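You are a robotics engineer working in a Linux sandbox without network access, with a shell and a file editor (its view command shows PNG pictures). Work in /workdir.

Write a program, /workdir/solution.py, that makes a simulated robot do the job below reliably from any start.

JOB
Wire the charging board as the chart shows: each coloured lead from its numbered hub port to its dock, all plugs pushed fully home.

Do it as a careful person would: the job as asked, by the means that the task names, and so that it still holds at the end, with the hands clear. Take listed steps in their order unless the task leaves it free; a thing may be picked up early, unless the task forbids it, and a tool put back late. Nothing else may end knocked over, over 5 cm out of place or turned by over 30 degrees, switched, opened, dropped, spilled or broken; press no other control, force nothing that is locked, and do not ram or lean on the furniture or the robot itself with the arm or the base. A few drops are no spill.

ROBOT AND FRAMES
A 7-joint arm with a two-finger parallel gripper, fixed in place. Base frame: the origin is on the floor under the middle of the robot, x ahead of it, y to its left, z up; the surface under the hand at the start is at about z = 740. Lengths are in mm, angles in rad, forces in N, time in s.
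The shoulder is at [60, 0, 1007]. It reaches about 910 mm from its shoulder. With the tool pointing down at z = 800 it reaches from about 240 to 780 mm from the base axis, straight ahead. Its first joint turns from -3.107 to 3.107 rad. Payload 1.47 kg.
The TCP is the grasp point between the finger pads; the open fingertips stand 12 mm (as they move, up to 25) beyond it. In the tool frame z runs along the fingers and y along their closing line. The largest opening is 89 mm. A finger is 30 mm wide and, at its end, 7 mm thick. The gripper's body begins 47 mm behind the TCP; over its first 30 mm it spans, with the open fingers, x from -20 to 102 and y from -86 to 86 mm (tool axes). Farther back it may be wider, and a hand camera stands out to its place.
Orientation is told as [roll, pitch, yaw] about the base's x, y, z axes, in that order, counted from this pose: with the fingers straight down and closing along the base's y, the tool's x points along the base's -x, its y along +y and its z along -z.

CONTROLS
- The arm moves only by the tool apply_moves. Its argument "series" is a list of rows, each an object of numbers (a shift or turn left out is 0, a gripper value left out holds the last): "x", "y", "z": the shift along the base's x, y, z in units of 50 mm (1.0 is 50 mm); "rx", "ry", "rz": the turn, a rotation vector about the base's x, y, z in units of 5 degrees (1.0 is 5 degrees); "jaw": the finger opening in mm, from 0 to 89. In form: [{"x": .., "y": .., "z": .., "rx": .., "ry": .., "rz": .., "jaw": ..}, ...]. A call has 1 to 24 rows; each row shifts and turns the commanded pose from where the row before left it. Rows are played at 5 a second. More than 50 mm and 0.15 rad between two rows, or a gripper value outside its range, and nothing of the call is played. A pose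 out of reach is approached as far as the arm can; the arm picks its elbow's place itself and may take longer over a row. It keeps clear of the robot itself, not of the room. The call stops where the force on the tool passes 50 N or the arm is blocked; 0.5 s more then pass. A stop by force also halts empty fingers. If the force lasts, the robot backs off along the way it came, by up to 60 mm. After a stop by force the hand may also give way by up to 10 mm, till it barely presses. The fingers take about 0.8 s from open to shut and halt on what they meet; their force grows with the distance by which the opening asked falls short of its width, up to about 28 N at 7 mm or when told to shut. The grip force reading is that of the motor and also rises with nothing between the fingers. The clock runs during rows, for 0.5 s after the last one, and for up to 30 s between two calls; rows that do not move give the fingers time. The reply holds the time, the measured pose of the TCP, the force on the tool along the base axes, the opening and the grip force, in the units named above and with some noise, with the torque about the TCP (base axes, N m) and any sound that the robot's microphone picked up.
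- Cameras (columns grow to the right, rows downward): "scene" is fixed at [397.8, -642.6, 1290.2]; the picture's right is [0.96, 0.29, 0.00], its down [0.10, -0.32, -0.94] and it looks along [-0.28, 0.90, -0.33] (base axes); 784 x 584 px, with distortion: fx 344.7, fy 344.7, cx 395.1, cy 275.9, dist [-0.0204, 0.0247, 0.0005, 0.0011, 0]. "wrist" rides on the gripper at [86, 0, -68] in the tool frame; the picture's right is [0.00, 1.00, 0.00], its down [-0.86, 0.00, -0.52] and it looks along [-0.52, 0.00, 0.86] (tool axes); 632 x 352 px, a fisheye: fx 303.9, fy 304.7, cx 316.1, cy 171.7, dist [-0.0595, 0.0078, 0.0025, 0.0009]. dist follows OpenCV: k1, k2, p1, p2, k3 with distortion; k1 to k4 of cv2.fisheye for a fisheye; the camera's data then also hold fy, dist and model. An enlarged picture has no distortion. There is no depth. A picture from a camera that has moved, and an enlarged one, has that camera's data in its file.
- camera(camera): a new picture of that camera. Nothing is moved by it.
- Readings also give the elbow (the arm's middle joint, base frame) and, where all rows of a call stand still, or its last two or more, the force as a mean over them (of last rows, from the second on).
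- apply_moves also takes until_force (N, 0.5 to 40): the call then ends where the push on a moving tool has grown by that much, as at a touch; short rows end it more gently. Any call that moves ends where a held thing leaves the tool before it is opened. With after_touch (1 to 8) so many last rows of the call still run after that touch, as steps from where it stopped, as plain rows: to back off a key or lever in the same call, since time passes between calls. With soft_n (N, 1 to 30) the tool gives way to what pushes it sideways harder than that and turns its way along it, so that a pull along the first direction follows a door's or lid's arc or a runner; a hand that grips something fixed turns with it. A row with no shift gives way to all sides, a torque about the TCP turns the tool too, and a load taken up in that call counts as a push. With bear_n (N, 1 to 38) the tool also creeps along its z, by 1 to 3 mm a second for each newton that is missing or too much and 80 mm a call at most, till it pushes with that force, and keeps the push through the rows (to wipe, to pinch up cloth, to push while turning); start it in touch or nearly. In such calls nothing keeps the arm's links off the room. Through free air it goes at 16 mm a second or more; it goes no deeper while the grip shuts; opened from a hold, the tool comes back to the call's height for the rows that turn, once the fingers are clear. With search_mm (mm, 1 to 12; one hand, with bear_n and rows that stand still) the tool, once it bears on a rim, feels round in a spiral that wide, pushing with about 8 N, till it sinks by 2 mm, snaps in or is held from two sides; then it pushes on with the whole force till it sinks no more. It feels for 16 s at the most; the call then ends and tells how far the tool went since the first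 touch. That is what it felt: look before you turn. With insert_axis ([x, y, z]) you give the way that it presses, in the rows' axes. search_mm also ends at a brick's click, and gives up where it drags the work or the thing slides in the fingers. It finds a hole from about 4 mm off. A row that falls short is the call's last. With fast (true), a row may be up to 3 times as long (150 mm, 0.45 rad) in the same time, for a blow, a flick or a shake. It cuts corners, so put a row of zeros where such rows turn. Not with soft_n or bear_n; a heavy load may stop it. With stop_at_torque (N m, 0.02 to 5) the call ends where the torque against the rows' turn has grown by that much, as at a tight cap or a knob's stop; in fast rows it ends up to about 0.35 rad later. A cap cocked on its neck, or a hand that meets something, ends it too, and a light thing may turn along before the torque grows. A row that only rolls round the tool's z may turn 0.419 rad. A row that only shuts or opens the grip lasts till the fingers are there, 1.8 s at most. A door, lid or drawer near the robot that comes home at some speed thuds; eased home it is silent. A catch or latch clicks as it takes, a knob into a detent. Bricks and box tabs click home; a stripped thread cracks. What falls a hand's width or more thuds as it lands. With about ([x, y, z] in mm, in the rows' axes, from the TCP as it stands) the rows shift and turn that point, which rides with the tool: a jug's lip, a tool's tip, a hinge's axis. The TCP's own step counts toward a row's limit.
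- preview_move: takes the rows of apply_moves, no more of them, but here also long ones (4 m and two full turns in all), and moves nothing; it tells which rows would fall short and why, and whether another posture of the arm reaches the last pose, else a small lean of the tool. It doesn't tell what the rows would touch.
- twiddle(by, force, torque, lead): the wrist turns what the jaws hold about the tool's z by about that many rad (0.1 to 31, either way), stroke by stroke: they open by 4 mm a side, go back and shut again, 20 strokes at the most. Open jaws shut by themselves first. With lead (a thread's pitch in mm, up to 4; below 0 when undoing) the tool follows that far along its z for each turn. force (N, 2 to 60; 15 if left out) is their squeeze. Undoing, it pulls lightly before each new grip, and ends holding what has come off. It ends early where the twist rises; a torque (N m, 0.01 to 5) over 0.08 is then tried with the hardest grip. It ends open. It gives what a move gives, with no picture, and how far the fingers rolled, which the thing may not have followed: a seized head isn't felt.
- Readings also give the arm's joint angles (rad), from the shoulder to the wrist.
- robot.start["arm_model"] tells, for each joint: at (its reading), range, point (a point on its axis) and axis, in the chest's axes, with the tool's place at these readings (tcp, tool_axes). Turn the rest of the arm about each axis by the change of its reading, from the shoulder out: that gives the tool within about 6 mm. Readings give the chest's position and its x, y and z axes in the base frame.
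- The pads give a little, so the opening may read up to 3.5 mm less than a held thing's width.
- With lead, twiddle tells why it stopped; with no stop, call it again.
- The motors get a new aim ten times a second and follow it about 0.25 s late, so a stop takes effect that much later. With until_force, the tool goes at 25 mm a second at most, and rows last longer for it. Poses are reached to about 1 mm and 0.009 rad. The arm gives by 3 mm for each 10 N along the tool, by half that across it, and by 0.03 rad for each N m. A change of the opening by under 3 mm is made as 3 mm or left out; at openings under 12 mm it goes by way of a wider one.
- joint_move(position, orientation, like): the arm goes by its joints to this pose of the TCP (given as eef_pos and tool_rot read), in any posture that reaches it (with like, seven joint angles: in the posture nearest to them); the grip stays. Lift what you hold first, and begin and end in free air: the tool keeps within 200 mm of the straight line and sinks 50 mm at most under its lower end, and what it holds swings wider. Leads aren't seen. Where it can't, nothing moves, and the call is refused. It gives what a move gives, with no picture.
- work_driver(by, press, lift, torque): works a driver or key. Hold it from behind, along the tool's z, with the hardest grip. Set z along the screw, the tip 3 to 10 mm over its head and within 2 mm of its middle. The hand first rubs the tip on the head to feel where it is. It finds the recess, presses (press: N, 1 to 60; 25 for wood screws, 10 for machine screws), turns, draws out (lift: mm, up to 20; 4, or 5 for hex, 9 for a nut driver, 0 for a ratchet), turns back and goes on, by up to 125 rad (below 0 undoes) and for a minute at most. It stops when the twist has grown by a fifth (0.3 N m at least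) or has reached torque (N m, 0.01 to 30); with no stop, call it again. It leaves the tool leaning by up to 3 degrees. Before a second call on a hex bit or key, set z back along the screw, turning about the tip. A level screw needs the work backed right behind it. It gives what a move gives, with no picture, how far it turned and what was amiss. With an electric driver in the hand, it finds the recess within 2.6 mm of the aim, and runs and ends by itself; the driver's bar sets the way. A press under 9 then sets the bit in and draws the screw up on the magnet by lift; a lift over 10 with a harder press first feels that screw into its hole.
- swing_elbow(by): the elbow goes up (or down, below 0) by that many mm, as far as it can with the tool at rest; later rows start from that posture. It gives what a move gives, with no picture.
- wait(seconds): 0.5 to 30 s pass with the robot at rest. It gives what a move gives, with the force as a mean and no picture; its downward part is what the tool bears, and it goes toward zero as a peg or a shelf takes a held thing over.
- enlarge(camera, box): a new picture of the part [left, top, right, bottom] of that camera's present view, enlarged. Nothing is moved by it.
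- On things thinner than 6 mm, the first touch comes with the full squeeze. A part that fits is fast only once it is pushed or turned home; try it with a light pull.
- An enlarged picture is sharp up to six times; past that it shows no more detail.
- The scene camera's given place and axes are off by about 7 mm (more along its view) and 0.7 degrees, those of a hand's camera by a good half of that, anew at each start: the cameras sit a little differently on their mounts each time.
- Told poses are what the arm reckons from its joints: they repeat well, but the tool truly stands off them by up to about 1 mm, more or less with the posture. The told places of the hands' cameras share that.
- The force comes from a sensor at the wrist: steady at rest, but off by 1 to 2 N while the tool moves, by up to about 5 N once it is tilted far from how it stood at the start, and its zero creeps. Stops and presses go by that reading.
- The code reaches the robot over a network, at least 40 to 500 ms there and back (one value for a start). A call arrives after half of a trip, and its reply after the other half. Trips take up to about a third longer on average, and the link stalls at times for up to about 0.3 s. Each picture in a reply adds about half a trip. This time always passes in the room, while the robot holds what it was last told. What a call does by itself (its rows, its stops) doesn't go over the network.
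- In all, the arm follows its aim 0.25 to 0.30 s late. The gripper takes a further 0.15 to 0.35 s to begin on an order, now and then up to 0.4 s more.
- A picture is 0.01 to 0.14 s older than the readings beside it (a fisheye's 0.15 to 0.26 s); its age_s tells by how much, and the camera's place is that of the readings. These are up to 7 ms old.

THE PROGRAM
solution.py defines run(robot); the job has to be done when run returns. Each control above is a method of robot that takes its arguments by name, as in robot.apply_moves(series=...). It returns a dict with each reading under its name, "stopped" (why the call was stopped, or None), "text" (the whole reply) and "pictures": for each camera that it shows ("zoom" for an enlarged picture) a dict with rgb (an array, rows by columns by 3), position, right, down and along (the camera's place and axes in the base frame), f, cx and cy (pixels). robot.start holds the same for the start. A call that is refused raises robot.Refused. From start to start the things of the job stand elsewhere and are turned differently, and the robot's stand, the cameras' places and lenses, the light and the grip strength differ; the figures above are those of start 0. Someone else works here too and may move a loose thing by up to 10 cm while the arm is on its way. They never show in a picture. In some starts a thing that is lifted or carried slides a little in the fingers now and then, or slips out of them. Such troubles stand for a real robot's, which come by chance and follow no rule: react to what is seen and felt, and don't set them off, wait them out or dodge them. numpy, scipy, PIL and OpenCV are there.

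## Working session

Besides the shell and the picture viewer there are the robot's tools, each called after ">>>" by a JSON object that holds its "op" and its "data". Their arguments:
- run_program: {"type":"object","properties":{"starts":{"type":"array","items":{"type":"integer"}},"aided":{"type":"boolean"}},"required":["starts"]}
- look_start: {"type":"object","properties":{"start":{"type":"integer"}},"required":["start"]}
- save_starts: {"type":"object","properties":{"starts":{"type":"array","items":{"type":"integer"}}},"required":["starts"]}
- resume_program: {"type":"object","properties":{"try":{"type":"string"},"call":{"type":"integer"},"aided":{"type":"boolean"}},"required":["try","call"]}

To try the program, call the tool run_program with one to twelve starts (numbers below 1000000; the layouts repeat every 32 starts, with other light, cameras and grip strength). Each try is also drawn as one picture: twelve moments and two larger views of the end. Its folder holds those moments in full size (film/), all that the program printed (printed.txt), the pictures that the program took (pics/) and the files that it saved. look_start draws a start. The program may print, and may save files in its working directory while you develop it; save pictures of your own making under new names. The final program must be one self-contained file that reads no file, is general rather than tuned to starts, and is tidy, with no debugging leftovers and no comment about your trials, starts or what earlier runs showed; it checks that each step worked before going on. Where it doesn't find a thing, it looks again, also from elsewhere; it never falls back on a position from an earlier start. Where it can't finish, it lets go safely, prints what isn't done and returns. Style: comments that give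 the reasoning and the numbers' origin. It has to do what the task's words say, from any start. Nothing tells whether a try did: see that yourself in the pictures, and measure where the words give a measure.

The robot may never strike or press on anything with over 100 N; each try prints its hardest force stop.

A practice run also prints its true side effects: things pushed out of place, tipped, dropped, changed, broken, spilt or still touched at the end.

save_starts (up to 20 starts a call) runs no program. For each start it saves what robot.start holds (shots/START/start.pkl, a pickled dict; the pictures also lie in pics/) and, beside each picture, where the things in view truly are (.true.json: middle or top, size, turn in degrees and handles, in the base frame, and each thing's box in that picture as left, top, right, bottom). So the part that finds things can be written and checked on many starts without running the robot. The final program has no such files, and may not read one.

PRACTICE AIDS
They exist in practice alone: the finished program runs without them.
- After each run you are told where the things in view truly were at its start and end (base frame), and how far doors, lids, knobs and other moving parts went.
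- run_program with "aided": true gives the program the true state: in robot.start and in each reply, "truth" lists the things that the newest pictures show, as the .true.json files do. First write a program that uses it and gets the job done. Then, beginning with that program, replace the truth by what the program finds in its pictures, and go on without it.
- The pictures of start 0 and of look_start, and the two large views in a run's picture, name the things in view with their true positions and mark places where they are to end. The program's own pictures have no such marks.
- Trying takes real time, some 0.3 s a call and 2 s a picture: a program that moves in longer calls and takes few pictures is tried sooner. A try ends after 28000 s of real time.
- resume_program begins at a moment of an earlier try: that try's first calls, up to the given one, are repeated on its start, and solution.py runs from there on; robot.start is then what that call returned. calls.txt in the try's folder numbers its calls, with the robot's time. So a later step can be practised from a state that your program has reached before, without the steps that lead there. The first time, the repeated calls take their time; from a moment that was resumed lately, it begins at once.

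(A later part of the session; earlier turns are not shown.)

>>> {"op": "run_program", "data": {"starts": [1,3,6,7,13,20]}}

```text
start 1: the program ran to its end; ended at 1263 s after 497 calls; force stops 0; side effects: none; picture: runs/020_start1/film.png
truly, at the start (base frame, mm): blue lead middle [367.0, 244.0, 743.0]; blue plug middle [241.0, 289.0, 745.0], turned 58.0 degrees; blue plug middle [274.0, 339.0, 745.0], turned 58.0 degrees; orange lead middle [188.0, 660.0, 743.0]; orange plug middle [219.0, 544.0, 745.0], turned -170.0 degrees; orange plug middle [278.0, 554.0, 746.0], turned -170.0 degrees; green lead middle [42.0, 628.0, 743.0]; green plug middle [110.0, 513.0, 745.0], turned -136.0 degrees; green plug middle [154.0, 554.0, 746.0], turned -136.0 degrees; red lead middle [456.0, 368.0, 743.0]; red plug middle [355.0, 421.0, 745.0], turned 75.0 degrees; red plug middle [371.0, 479.0, 745.0], turned 74.0 degrees; travel toothbrush middle [251.0, 732.0, 915.0], turned -49.0 degrees
truly, at the end (base frame, mm): blue lead middle [263.0, 524.0, 774.0]; blue plug middle [353.0, 503.0, 780.0], turned -50.0 degrees; blue plug middle [280.0, 584.0, 780.0], turned 131.0 degrees; orange lead middle [241.0, 540.0, 766.0]; orange plug middle [379.0, 473.0, 780.0], turned -50.0 degrees; orange plug middle [195.0, 682.0, 780.0], turned -48.0 degrees; green lead middle [433.0, 274.0, 758.0]; green plug middle [406.0, 442.0, 780.0], turned -49.0 degrees; green plug middle [592.0, 232.0, 780.0], turned -49.0 degrees; red lead middle [354.0, 339.0, 758.0]; red plug middle [433.0, 412.0, 780.0], turned -48.0 degrees; red plug middle [504.0, 329.0, 780.0], turned -49.0 degrees; water flosser middle [647.0, 282.0, 907.0], turned -49.0 degrees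; lash curler middle [561.0, 379.0, 864.0], turned -49.0 degrees
the move with the lead is held up
rounds 11 left []

start 3: the program ran to its end; ended at 1340 s after 561 calls; force stops 0; side effects: none; picture: runs/020_start3/film.png
truly, at the start (base frame, mm): blue lead middle [460.0, 178.0, 743.0]; blue plug middle [338.0, 231.0, 745.0], turned 54.0 degrees; blue plug middle [375.0, 278.0, 745.0], turned 54.0 degrees; orange lead middle [218.0, 477.0, 743.0]; orange plug middle [273.0, 356.0, 745.0], turned -142.0 degrees; orange plug middle [321.0, 392.0, 746.0], turned -142.0 degrees; green lead middle [73.0, 616.0, 743.0]; green plug middle [120.0, 491.0, 745.0], turned -146.0 degrees; green plug middle [170.0, 524.0, 746.0], turned -146.0 degrees; red lead middle [558.0, 266.0, 743.0]; red plug middle [465.0, 323.0, 745.0], turned 74.0 degrees; red plug middle [448.0, 351.0, 745.0], turned 85.0 degrees; face brush middle [329.0, 654.0, 853.0], turned -48.0 degrees; travel toothbrush middle [244.0, 753.0, 915.0], turned -48.0 degrees; lash curler middle [560.0, 405.0, 864.0], turned -48.0 degrees
truly, at the end (base frame, mm): blue lead middle [231.0, 483.0, 760.0]; blue plug middle [350.0, 525.0, 780.0], turned -48.0 degrees; blue plug middle [276.0, 606.0, 780.0], turned -47.0 degrees; orange lead middle [202.0, 529.0, 758.0]; orange plug middle [377.0, 496.0, 780.0], turned -48.0 degrees; orange plug middle [189.0, 703.0, 780.0], turned -46.0 degrees; green lead middle [439.0, 286.0, 767.0]; green plug middle [404.0, 466.0, 780.0], turned -47.0 degrees; green plug middle [592.0, 258.0, 779.0], turned 139.0 degrees; red lead middle [364.0, 330.0, 771.0]; red plug middle [431.0, 436.0, 780.0], turned 132.0 degrees; red plug middle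 [504.0, 354.0, 779.0], turned -48.0 degrees; travel toothbrush middle [244.0, 753.0, 915.0], turned -48.0 degrees; face brush middle [329.0, 654.0, 853.0], turned -48.0 degrees
rounds 15 left []

start 6: the program ran to its end; ended at 1321 s after 758 calls; force stops 0; side effects: ch green lead a on the floor; ch green lead b on the floor; picture: runs/020_start6/film.png
truly, at the start (base frame, mm): blue lead middle [440.0, 139.0, 743.0]; blue plug middle [351.0, 238.0, 745.0], turned 29.0 degrees; blue plug middle [405.0, 266.0, 745.0], turned 29.0 degrees; orange lead middle [272.0, 460.0, 743.0]; orange plug middle [386.0, 390.0, 745.0], turned -108.0 degrees; orange plug middle [405.0, 446.0, 746.0], turned -109.0 degrees; green lead middle [180.0, 466.0, 743.0]; green plug middle [231.0, 342.0, 745.0], turned -145.0 degrees; green plug middle [279.0, 378.0, 746.0], turned -146.0 degrees; red lead middle [618.0, 109.0, 743.0]; red plug middle [546.0, 221.0, 745.0], turned 20.0 degrees; red plug middle [603.0, 240.0, 745.0], turned 20.0 degrees; face brush middle [459.0, 538.0, 853.0], turned -50.0 degrees; travel toothbrush middle [378.0, 639.0, 915.0], turned -50.0 degrees; lash curler middle [681.0, 280.0, 864.0], turned -50.0 degrees
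truly, at the end (base frame, mm): blue lead middle [345.0, 381.0, 760.0]; blue plug middle [476.0, 408.0, 780.0], turned -50.0 degrees; blue plug middle [404.0, 491.0, 780.0], turned -49.0 degrees; orange lead middle [352.0, 435.0, 760.0]; orange plug middle [502.0, 377.0, 780.0], turned -51.0 degrees; orange plug middle [321.0, 591.0, 780.0], turned -52.0 degrees; green lead middle [272.0, 97.0, 3.0]; green plug middle [291.0, 218.0, 6.0], turned 161.0 degrees; green plug middle [260.0, 228.0, 6.0], turned -171.0 degrees; red lead middle [503.0, 208.0, 761.0]; red plug middle [553.0, 316.0, 780.0], turned -50.0 degrees; red plug middle [623.0, 231.0, 780.0], turned -51.0 degrees; travel toothbrush middle [378.0, 639.0, 915.0], turned -50.0 degrees; face brush middle [459.0, 538.0, 853.0], turned -50.0 degrees
s no free place to take hold of
the green lead has no free place to take hold of
the green lead has no free place to take hold of
the green lead has no free place to take hold of
the green lead has no free place to take hold of
the green lead has no free place to take hold of
the green lead has no free place to take hold of
the green lead has no free place to take hold of
the green lead has no free place to take hold of
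the green lead has no free place to take hold of
the green lead has no free place to take hold of
the green lead has no free place to take hold of
the green lead has no free place to take hold of
the green lead has no free place to take hold of
the green lead has no free place to take hold of
the green lead has no free place to take hold of
the green lead has no free place to take hold of
the green lead has no free place to take hold of
the green lead has no free place to take hold of
the green lead has no free place to take hold of
the green lead has no free place to take hold of
the green lead has no free place to take hold of
the green lead has no free place to take hold of
the green lead has no free place to take hold of
the green lead has no free place to take hold of
the green lead has no free place to take hold of
the green lead has no free place to take hold of
the green lead has no free place to take hold of
the green lead has no free place to take hold of
the green lead has no free place to take hold of
the green lead has no free place to take hold of
the green lead has no free place to take hold of
the green lead has no free place to take hold of
the green lead has no free place to take hold of
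the green lead has no free place to take hold of
the green lead has no free place to take hold of
the green lead has no free place to take hold of
the green lead has no free place to take hold of
the green lead has no free place to take hold of
the green lead has no free place to take hold of
the green lead has no free place to take hold of
the green lead has no free place to take hold of
the green lead has no free place to take hold of
the green lead has no free place to take hold of
the green lead has no free place to take hold of
the green lead has no free place to take hold of
the green lead has no free place to take hold of
the green lead has no free place to take hold of
the green lead has no free place to take hold of
the green lead has no free place to take hold of
rounds 60 left ['green plug for flosser', 'green plug for port 3']

start 7: the program ran to its end; ended at 1160 s after 574 calls; force stops 0; side effects: none; picture: runs/020_start7/film.png
truly, at the start (base frame, mm): blue lead middle [385.0, 264.0, 743.0]; blue plug middle [265.0, 322.0, 745.0], turned 51.0 degrees; blue plug middle [304.0, 368.0, 745.0], turned 51.0 degrees; orange lead middle [230.0, 515.0, 743.0]; orange plug middle [318.0, 415.0, 745.0], turned -125.0 degrees; orange plug middle [353.0, 464.0, 746.0], turned -125.0 degrees; green lead middle [82.0, 509.0, 743.0]; green plug middle [181.0, 419.0, 745.0], turned -119.0 degrees; green plug middle [211.0, 471.0, 746.0], turned -119.0 degrees; red lead middle [516.0, 284.0, 743.0]; red plug middle [414.0, 339.0, 745.0], turned 73.0 degrees; red plug middle [433.0, 396.0, 745.0], turned 72.0 degrees; lash curler middle [583.0, 340.0, 864.0], turned -49.0 degrees; water flosser middle [668.0, 242.0, 907.0], turned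 -49.0 degrees; face brush middle [357.0, 594.0, 853.0], turned -49.0 degrees; travel toothbrush middle [274.0, 694.0, 915.0], turned -49.0 degrees
truly, at the end (base frame, mm): blue lead middle [254.0, 427.0, 760.0]; blue plug middle [375.0, 464.0, 780.0], turned -50.0 degrees; blue plug middle [302.0, 546.0, 780.0], turned -48.0 degrees; orange lead middle [257.0, 497.0, 765.0]; orange plug middle [402.0, 434.0, 780.0], turned -49.0 degrees; orange plug middle [218.0, 645.0, 780.0], turned -49.0 degrees; green lead middle [438.0, 232.0, 763.0]; green plug middle [428.0, 404.0, 780.0], turned 131.0 degrees; green plug middle [612.0, 193.0, 780.0], turned -50.0 degrees; red lead middle [403.0, 266.0, 759.0]; red plug middle [454.0, 374.0, 780.0], turned 130.0 degrees; red plug middle [526.0, 290.0, 780.0], turned -50.0 degrees; travel toothbrush middle [274.0, 694.0, 915.0], turned -49.0 degrees; face brush middle [357.0, 594.0, 853.0], turned -49.0 degrees
the red plug for port 4 has slid in the fingers
the grip on the green plug reads 10.1 mm
rounds 15 left []

start 13: the program ran to its end; ended at 1021 s after 480 calls; force stops 0; side effects: none; picture: runs/020_start13/film.png
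truly, at the start (base frame, mm): blue lead middle [512.0, 131.0, 743.0]; blue plug middle [379.0, 144.0, 745.0], turned 72.0 degrees; blue plug middle [399.0, 200.0, 745.0], turned 72.0 degrees; orange lead middle [312.0, 456.0, 743.0]; orange plug middle [373.0, 338.0, 745.0], turned -140.0 degrees; orange plug middle [419.0, 377.0, 746.0], turned -140.0 degrees; green lead middle [189.0, 372.0, 743.0]; green plug middle [283.0, 278.0, 745.0], turned -122.0 degrees; green plug middle [315.0, 328.0, 746.0], turned -122.0 degrees; red lead middle [594.0, 204.0, 743.0]; red plug middle [478.0, 252.0, 745.0], turned 65.0 degrees; red plug middle [504.0, 306.0, 745.0], turned 65.0 degrees; lash curler middle [614.0, 320.0, 864.0], turned -46.0 degrees; water flosser middle [705.0, 227.0, 907.0], turned -46.0 degrees
truly, at the end (base frame, mm): blue lead middle [280.0, 394.0, 758.0]; blue plug middle [400.0, 433.0, 780.0], turned -46.0 degrees; blue plug middle [322.0, 511.0, 780.0], turned 134.0 degrees; orange lead middle [281.0, 457.0, 765.0]; orange plug middle [428.0, 404.0, 780.0], turned -46.0 degrees; orange plug middle [233.0, 605.0, 780.0], turned -45.0 degrees; green lead middle [491.0, 215.0, 762.0]; green plug middle [456.0, 375.0, 780.0], turned -45.0 degrees; green plug middle [651.0, 175.0, 780.0], turned -47.0 degrees; red lead middle [446.0, 228.0, 760.0]; red plug middle [484.0, 347.0, 780.0], turned -46.0 degrees; red plug middle [560.0, 267.0, 780.0], turned -45.0 degrees; water flosser middle [705.0, 227.0, 907.0], turned -46.0 degrees; lash curler middle [614.0, 320.0, 864.0], turned -46.0 degrees
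rounds 11 left []

start 20: the program ran to its end; ended at 1755 s after 879 calls; force stops 0; side effects: none; picture: runs/020_start20/film.png
truly, at the start (base frame, mm): blue lead middle [565.0, 201.0, 743.0]; blue plug middle [445.0, 258.0, 745.0], turned 52.0 degrees; blue plug middle [483.0, 305.0, 745.0], turned 52.0 degrees; orange lead middle [190.0, 653.0, 744.0]; orange plug middle [239.0, 547.0, 745.0], turned -163.0 degrees; orange plug middle [296.0, 564.0, 746.0], turned -163.0 degrees; green lead middle [133.0, 586.0, 743.0]; green plug middle [148.0, 453.0, 745.0], turned -161.0 degrees; green plug middle [205.0, 472.0, 746.0], turned -161.0 degrees; red lead middle [402.0, 258.0, 744.0]; red plug middle [296.0, 336.0, 745.0], turned 39.0 degrees; red plug middle [343.0, 373.0, 745.0], turned 39.0 degrees; lash curler middle [563.0, 423.0, 864.0], turned -44.0 degrees; water flosser middle [657.0, 332.0, 907.0], turned -44.0 degrees; face brush middle [318.0, 658.0, 853.0], turned -44.0 degrees
truly, at the end (base frame, mm): blue lead middle [212.0, 488.0, 758.0]; blue plug middle [347.0, 530.0, 780.0], turned -45.0 degrees; blue plug middle [267.0, 606.0, 780.0], turned -44.0 degrees; orange lead middle [234.0, 552.0, 767.0]; orange plug middle [375.0, 502.0, 780.0], turned -45.0 degrees; orange plug middle [175.0, 698.0, 780.0], turned -44.0 degrees; green lead middle [427.0, 300.0, 765.0]; green plug middle [404.0, 474.0, 780.0], turned 136.0 degrees; green plug middle [604.0, 279.0, 779.0], turned 134.0 degrees; red lead middle [387.0, 315.0, 757.0]; red plug middle [433.0, 446.0, 780.0], turned -43.0 degrees; red plug middle [511.0, 368.0, 780.0], turned -44.0 degrees; travel toothbrush middle [227.0, 751.0, 915.0], turned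 -44.0 degrees; face brush middle [318.0, 658.0, 853.0], turned -44.0 degrees
the grip on the green plug reads 19.5 mm
the green plug for flosser has slid in the fingers
the green plug for flosser has slid in the fingers
the lead slipped out of the fingers
the lead slipped out of the fingers
the green plug for flosser has slid in the fingers
the grip on the green plug reads 0.0 mm
the grip on the green plug reads 0.0 mm
the grip on the green plug reads 0.0 mm
the grip on the green plug reads 0.0 mm
the grip on the green plug reads 0.0 mm
the grip on the green plug reads 0.0 mm
the grip on the green plug reads 0.0 mm
the grip on the green plug reads 0.0 mm
the fingers met something 10 mm above the table
rounds 30 left []
```

```bash
cd /workdir; cat runs/020_start6/log.txt | cut -c1-260 | head -90
```

```text
mount [-0.5 -0.3  0.7] [ 0.3  0.1 -0.2] [526.  370.5   0. ] 40.02052601556293
@ 41.6
--- 1 t=57 edge -278.0 next: red; seated 
    bB:0,-160,79(0.99) bA:-11,-219,79(0.93) oB:-136,-44,-59(0.98) oA:-106,-95,-58(0.97) gB:-165,-184,-96(0.95) gA:-169,-244,-96(0.93) rB:148,-24,70(0.98) rA:127,-81,69(0.98)
connect red plug for port 4
  hover USB-A 0.96 [127.1 -80.3 744.8] [ 0.4  0.  -0.5] [0.3 0.2]
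  touch -0.1 [ 0.1 -0.  -0.2]
  grip 16.7 24.9
  landing [ 300. -170.  740.] room 100 chord 273
  sight 1.00 [ 28.7   0.1 -31. ] [-0.9  0.1 -3.8] -7.1 [-0.2 -0.   0. ] 16.7 [ 0.4  0.4  0.1  2.  -0.1  0.6  3.1]
  sight 0.98 [ 28.5  -0.2 -31. ] [-0.2 -0.3  0. ] -0.2 [0. 0. 0.] 16.7 [0.4 0.4 0.1 2.1 0.  0.4 3. ]
  face [0.8 0.2 6.6] -2.9
  push [-0.3 -1.2  0.4] -1.2/-0 -0.1/-0 0.7/2 1.3/3 2.1/6 3.3/8 3.9/11 4.9/12 6.9/11 8.8/12* 8.9/15* end [0.2 9.1 0.4] [ 0.2  3.  -2.3]
@ 175.4
--- 2 t=193 edge -278.0 next: red; seated 0.85/+1.4/0 
    bB:0,-160,79(0.97) bA:-10,-220,70(0.98) oB:-136,-44,-59(0.98) oA:-106,-95,-58(0.98) gB:-165,-184,-96(0.97) gA:-169,-244,-96(0.92) rB:267,-163,-78(0.96)
connect red plug for lash curler
  hover USB-C 0.96 [ 268.7 -163.6  744.9] [ 0.9 -1.5 -0. ] [ 0.3 -0. ]
  touch 0.3 [0.3 0.4 0.2]
  grip 12.7 25.2
  sight 1.00 [ 28.4  -0.3 -26.5] [ 0.7 -0.3  1. ] 3.1 [0.1 0.  0.2] 13.3 [ 0.6  0.5 -0.3  1.9  0.3  0.7  2.6]
  face [0.4 0.6 7.5] -3.3
  push [-0.3 -0.9  0.1] -0.9/-0 -0.4/2 0.0/3 0.9/5 1.4/8 1.6/10 2.6/14 3.6/15 3.6/19 6.6/15* end [ 0.1  6.7 -0.2] [ 1.3 -0.8 -0.6]
@ 273.5
--- 3 t=291 edge -278.0 next: orange; seated 0.88/+0.6/-0 0.83/+1.4/0 
    bB:0,-160,79(0.97) bA:-10,-221,70(0.94) oB:-136,-44,-59(0.98) oA:-106,-94,-58(0.98) gB:-165,-184,-97(0.98) gA:-169,-244,-96(0.92)
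connect orange plug for port 2
  hover USB-A 0.96 [-104.6  -94.3  745.2] [ 0.7 -0.6 -0.1] [ 0.5 -0.2]
  touch -0.1 [-0.  -0.2 -0.1]
  grip 16.7 24.9
  landing [ 230. -140.  740.] room 71 chord 269
  sight 1.00 [ 30.5  -0.1 -27.1] [ 0.1 -0.1 -0.1] -0.2 [-0.1 -0.  -0.1] 16.7 [ 2.9 -0.8 -2.1  2.  -1.   0.8 -2.5]
  face [0.3 0.9 6.9] -4.1
  push [ 0.4 -1.6  0.4] -1.6/-0 -0.3/0 0.1/2 1.0/3 2.0/6 3.2/8 3.7/11 4.2/14 7.8/10* 8.8/14* 8.8/20* end [-0.1  8.9  0.5] [-0.2  0.1 -0.5]
@ 414.6
--- 4 t=432 edge -278.0 next: orange; seated 0.92/+1.4/0 0.85/+0.6/-0 0.83/+1.5/1 
    bB:0,-160,79(0.70) bA:-9,-221,70(0.80) oB:182,-137,-92(0.98) gB:? gA:?
connect orange plug for toothbrush
  hover barrel 0.95 [ 183.4 -136.8  746.3] [ 0.8 -0.7 -0.2] [0.5 0.9]
  touch -0.0 [-0.   0.5 -0. ]
  grip 11.5 25.2
  sight 1.00 [ 30.6  -0.5 -26.9] [-0.8 -0.5 -0.5] -2.6 [ 0.1 -0.   0. ] 11.2 [ 1.4  0.6 -0.2  1.7  0.1  0.7 -2.7]
  face [-0.4  0.3  7.3] -2.5
  push [-0.1 -1.9 -0.4] -1.9/-0 -0.6/-0 0.3/1 1.0/2 1.4/7 1.4/11 4.3/11 4.8/12 5.5/14 7.3/14 9.4/14* 9.7/17* end [0.1 9.6 0.2] [-0.6 -1.5  1.9]
@ 523.1
--- 5 t=540 edge -278.0 next: blue; seated 0.99/-0.4/-0 0.96/+1.0/0 0.84/+0.1/-1 0.84/+1.0/0 
    bB:0,-160,79(0.97) bA:-10,-220,70(0.96) gB:? gA:?
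connect blue plug for face brush
  hover USB-C 0.96 [   0.3 -159.5  744.7] [ 0.5  0.2 -0.3] [ 0.5 -0. ]
  touch 0.2 [-0.2 -0.6  0.2]
  grip 12.7 24.9
  landing [  -0. -180.  740.] room 86 chord 220
  sight 1.00 [ 27.2  -0.4 -27.6] [ 0.  -0.4 -0.4] -1.1 [0.  0.  0.1] 12.7 [ 1.1  0.5 -0.1  1.9  0.   0.6 -2.9]
  face [0.2 0.2 7.7] -2.7
  push [ 0.6 -1.5  0.3] -1.5/-0 -0.6/1 0.4/3 1.1/6 1.5/9 2.5/11 3.7/13 6.7/11* 6.7/15* 6.7/19* end [-0.1  6.7 -0.2] [-0.7 -0.8 -0.2]
@ 643.3
--- 6 t=662 edge -278.0 next: blue; seated 0.95/-0.1/-1 0.97/-0.4/0 0.94/+1.4/-2 0.89/+0.3/-1 0.83/+1.5/-1 
    bA:-35,-179,-97(0.95) gB:? gA:?
connect blue plug for port 1
  hover USB-A 0.96 [ -33.4 -179.4  744.7] [ 1.  -1.4  0.3] [ 0.2 -0. ]
  touch 0.2 [-0.   0.1  0.2]
  grip 16.7 24.8
  sight 1.00 [ 30.   -0.3 -27.4] [ 0.1 -0.3  0.4] 1.7 [ 0.1 -0.   0. ] 17.1 [ 0.7  0.4  0.   2.  -0.   0.6 -3. ]
  face [0.5 0.9 7. ] -3.5
  push [ 0.5 -1.8 -0.3] -1.8/-0 0.3/-0 0.6/1 1.7/4 1.9/4 2.6/7 3.8/9 4.8/12 7.6/11* 8.4/12* 9.0/16* end [-0.   8.8  0.3] [ 0.1 -1.  -0.9]
@ 732.7
--- 7 t=750 edge -278.0 next: green; seated 0.97/-0.1/0 0.94/+1.3/-0 0.97/-0.2/-0 0.90/+1.4/-1 0.89/+0.2/-1 0.86/+1.2/0 
    gB:? gA:?
TROUBLE the green lead has no free place to take hold of
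@ 750.4
--- 8 t=761 edge -278.0 next: green; seated 0.95/+0.8/-0 0.95/+1.2/-1 0.99/+0.6/0 0.94/+1.1/0 0.85/+0.4/-1 0.83/+1.2/-0 
    gB:? gA:?
TROUBLE the green lead has no free place to take hold of
@ 761.2
--- 9 t=772 edge -278.0 next: green; seated 0.96/+0.2/0 0.96/+1.2/-0 0.98/-0.2/1 0.94/+1.1/-1 0.85/+0.3/-0 0.82/+0.6/-0 
    gB:? gA:?
TROUBLE the green lead has no free place to take hold of
@ 771.9
--- 10 t=783 edge -278.0 next: green; seated 0.91/+0.1/-0 0.95/+1.0/-0 0.98/-0.2/0 0.96/+1.2/-1 0.86/+0.4/-1 0.80/+1.0/-0 
    gB:? gA:?
TROUBLE the green lead has no free place to take hold of
@ 782.8
--- 11 t=794 edge -278.0 next: green; seated 0.94/+0.1/-0 0.94/+0.7/0 0.98/-0.2/1 0.92/+1.4/-1 0.87/+0.6/-1 0.83/+1.5/-0 
    gB:? gA:?
TROUBLE the green lead has no free place to take hold of
@ 793.5
--- 12 t=804 edge -278.0 next: green; seated 0.95/-0.3/0 0.95/+1.1/-1 0.98/-0.3/1 0.95/+1.3/0 0.81/+0.6/-0 0.82/+1.1/0 
    gB:? gA:?
TROUBLE the green lead has no free place to take hold of
@ 804.3
```

```bash
cd /workdir; cat dev/sv.py; cat dev/show.py
```

```text
import sys,glob,pickle,os,re
for f in sorted(glob.glob('dev/src/[1-7]*.py')): exec(''.join(l for l in open(f) if '#DEV' not in l))
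np.set_printoptions(precision=1,suppress=True,linewidth=200)
WIR={1: ("blue", "face brush"), 2: ("orange", "toothbrush"), 3: ("green", "flosser"), 4: ("red", "lash curler")}
def loadv(f):
    d=pickle.load(open(f,'rb')); v=View(d['pictures']['x'],white=d['white']); v.centre=d['centre']; v.axes=d['axes']; v.tool=d['tool']; v.pos=d['pos']; v.hand=d['hand']; return v,Board(*d['board'])
def ends_of(D,k):
    ends=Job(None,None,WIR).ends
    for e,h in zip(ends,pickle.load(open(f'{D}/{k:02d}home.pk','rb'))): e.home=h
    return ends
def survey_of(D,k):
    V=[loadv(f'{D}/{k:02d}v{i}.pkl') for i in range(3)]; return Survey([v for v,_ in V],V[0][1],ends_of(D,k),[])
def ortho(D,k,step=1.6):
    V=[loadv(f'{D}/{k:02d}v{i}.pkl') for i in range(3)]; b=V[0][1]; us=span(-500,500,step); ns=span(-330,30,step)[::-1]
    G=grid(b.point(0,0,744),b.u,us,b.n,ns); near=np.argmin([abs(us-u) for u in Survey.STATIONS],0)
    im=np.choose(near[None,:,None],[v.sample(G,cv2.GaussianBlur(v.rgb,(0,0),step*.5)) for v,_ in V])[:,:,::-1].copy()
    px=lambda u,n:(int((u+500)/step),int((30-n)/step))
    blk=[t for t in open(D+'/log.txt').read().split('--- ')[1:] if t.startswith(f'{k} ')]
    if blk:
        m=re.search(r'pull \[(.*?)\] (\S+) (\S+) \[(.*?)\]',blk[0])
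        if m:
            a,c=[list(map(float,m.group(i).split())) for i in(1,4)]; cv2.arrowedLine(im,px(*a[:2]),px(*c[:2]),(255,255,255),1,cv2.LINE_AA,tipLength=.1)
        m=re.search(r'landing \[(.*?)\]',blk[0])
        if m: cv2.circle(im,px(*map(float,m.group(1).split()[:2])),5,(255,255,255),1,cv2.LINE_AA)
        m=re.search(r'connect (.*)',blk[0]) or re.search(r'next: (.*?);',blk[0]); cv2.putText(im,m.group(1).replace(' plug for','')+(' TROUBLE' if 'TROUBLE' in blk[0] else ''),(80,im.shape[0]-6),0,.45,(255,255,255),1,cv2.LINE_AA)
    cv2.putText(im,f'{D.split("start")[1][-4:]}:{k}',(3,im.shape[0]-6),0,.45,(0,255,255),1,cv2.LINE_AA); return im
if __name__=='__main__':
    ims=[]; step=float(os.environ.get('STEP',1.6)); C=int(os.environ.get('C',3))
    for a in sys.argv[1:]:
        D,_,ks=a.partition(':'); D=D if '/' in D else sorted(glob.glob(f'runs/*_start{D}'))[-1]
        allk=sorted(int(os.path.basename(f)[:2]) for f in glob.glob(D+'/*home.pk'))
        ks=allk if not ks else [k for p in ks.split(',') for k in (range(int(p.split('-')[0]),int(p.split('-')[-1])+1)) if k in allk]
        ims+=[ortho(D,k,step) for k in ks]
    while len(ims)%C: ims.append(ims[0]*0)
    cv2.imwrite('dev/v.jpg',np.vstack([np.hstack(ims[i:i+C]) for i in range(0,len(ims),C)]))
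import sys,glob,pickle,cv2,numpy as np,os
d=sys.argv[1] if os.path.isdir(sys.argv[1]) else sorted(glob.glob('runs/*_start*'))[-1]
names=[a for a in sys.argv[1:] if not os.path.isdir(a)]
S=int(os.environ.get('S',500)); C=int(os.environ.get('C',3)); ims=[]
for nm in names:
  for f in sorted(glob.glob(f'{d}/{nm}.pkl')):
    p=list(pickle.load(open(f,'rb'))['pictures'].values())[0]; im=p['rgb'][:,:,::-1]
    if p['down'][2]>0: im=im[::-1,::-1]
    k=S/max(im.shape[:2]); im=cv2.resize(im,None,fx=k,fy=k,interpolation=cv2.INTER_AREA); t=np.zeros((S,S,3),np.uint8); t[:im.shape[0],:im.shape[1]]=im[:S,:S]
    cv2.putText(t,os.path.basename(f)[:-4],(5,20),0,.6,(0,255,255),2); ims.append(t)
while len(ims)%C: ims.append(ims[0]*0)
cv2.imwrite('dev/v.jpg',np.vstack([np.hstack(ims[i:i+C]) for i in range(0,len(ims),C)]))
```

```bash
cd /workdir; STEP=1.3 C=2 python3 dev/sv.py 6:1-6
```

```text
(no output)
```

View /workdir/dev/v.jpg

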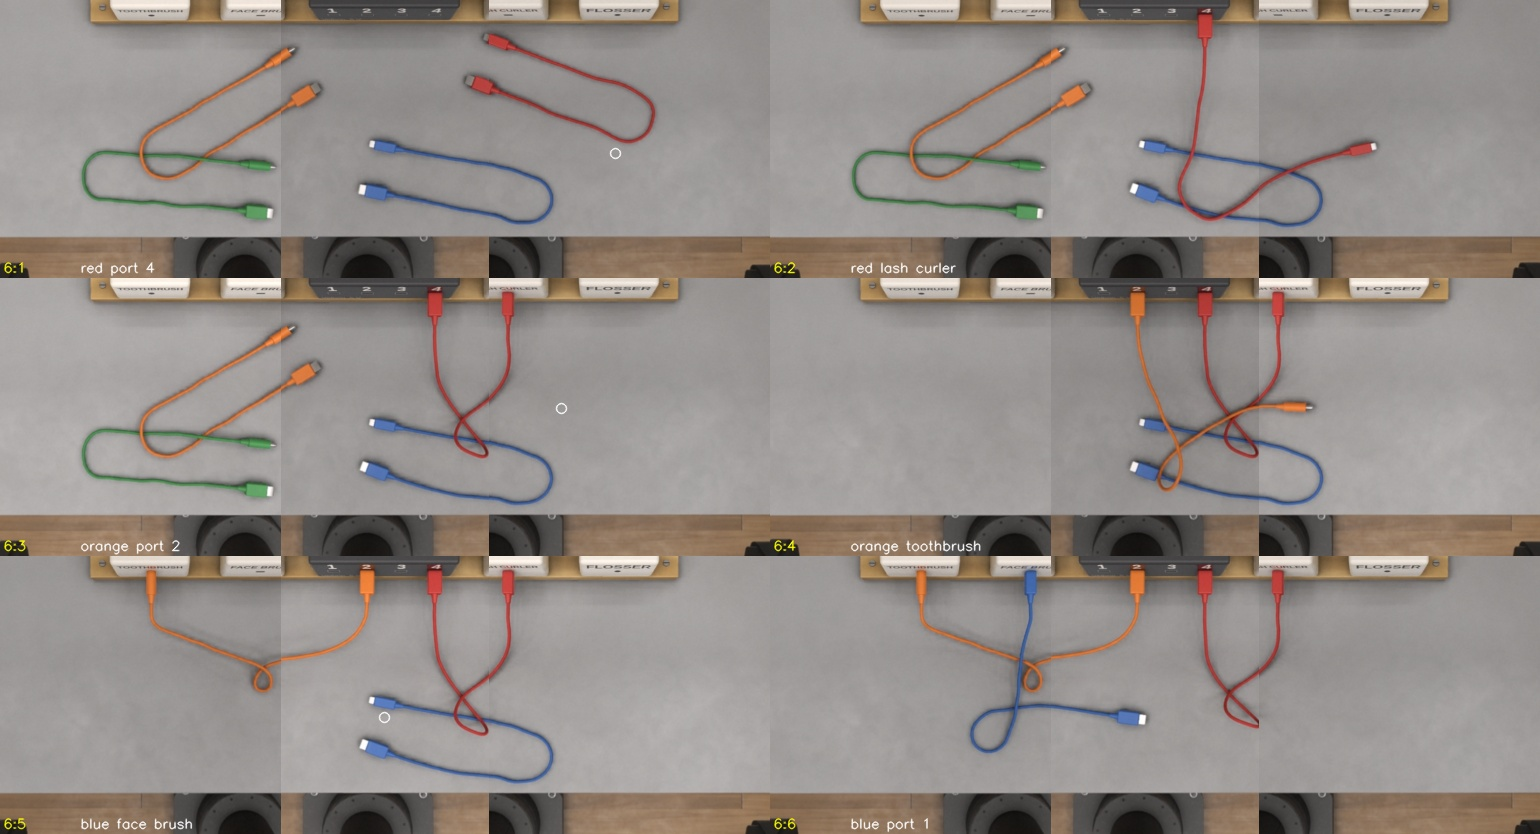

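```bash
cd /workdir; STEP=1.9 C=3 python3 dev/sv.py 1 13; cp dev/v.jpg dev/v2.jpg;  STEP=1.9 C=3 python3 dev/sv.py 3 7
```

```text
(no output)
```

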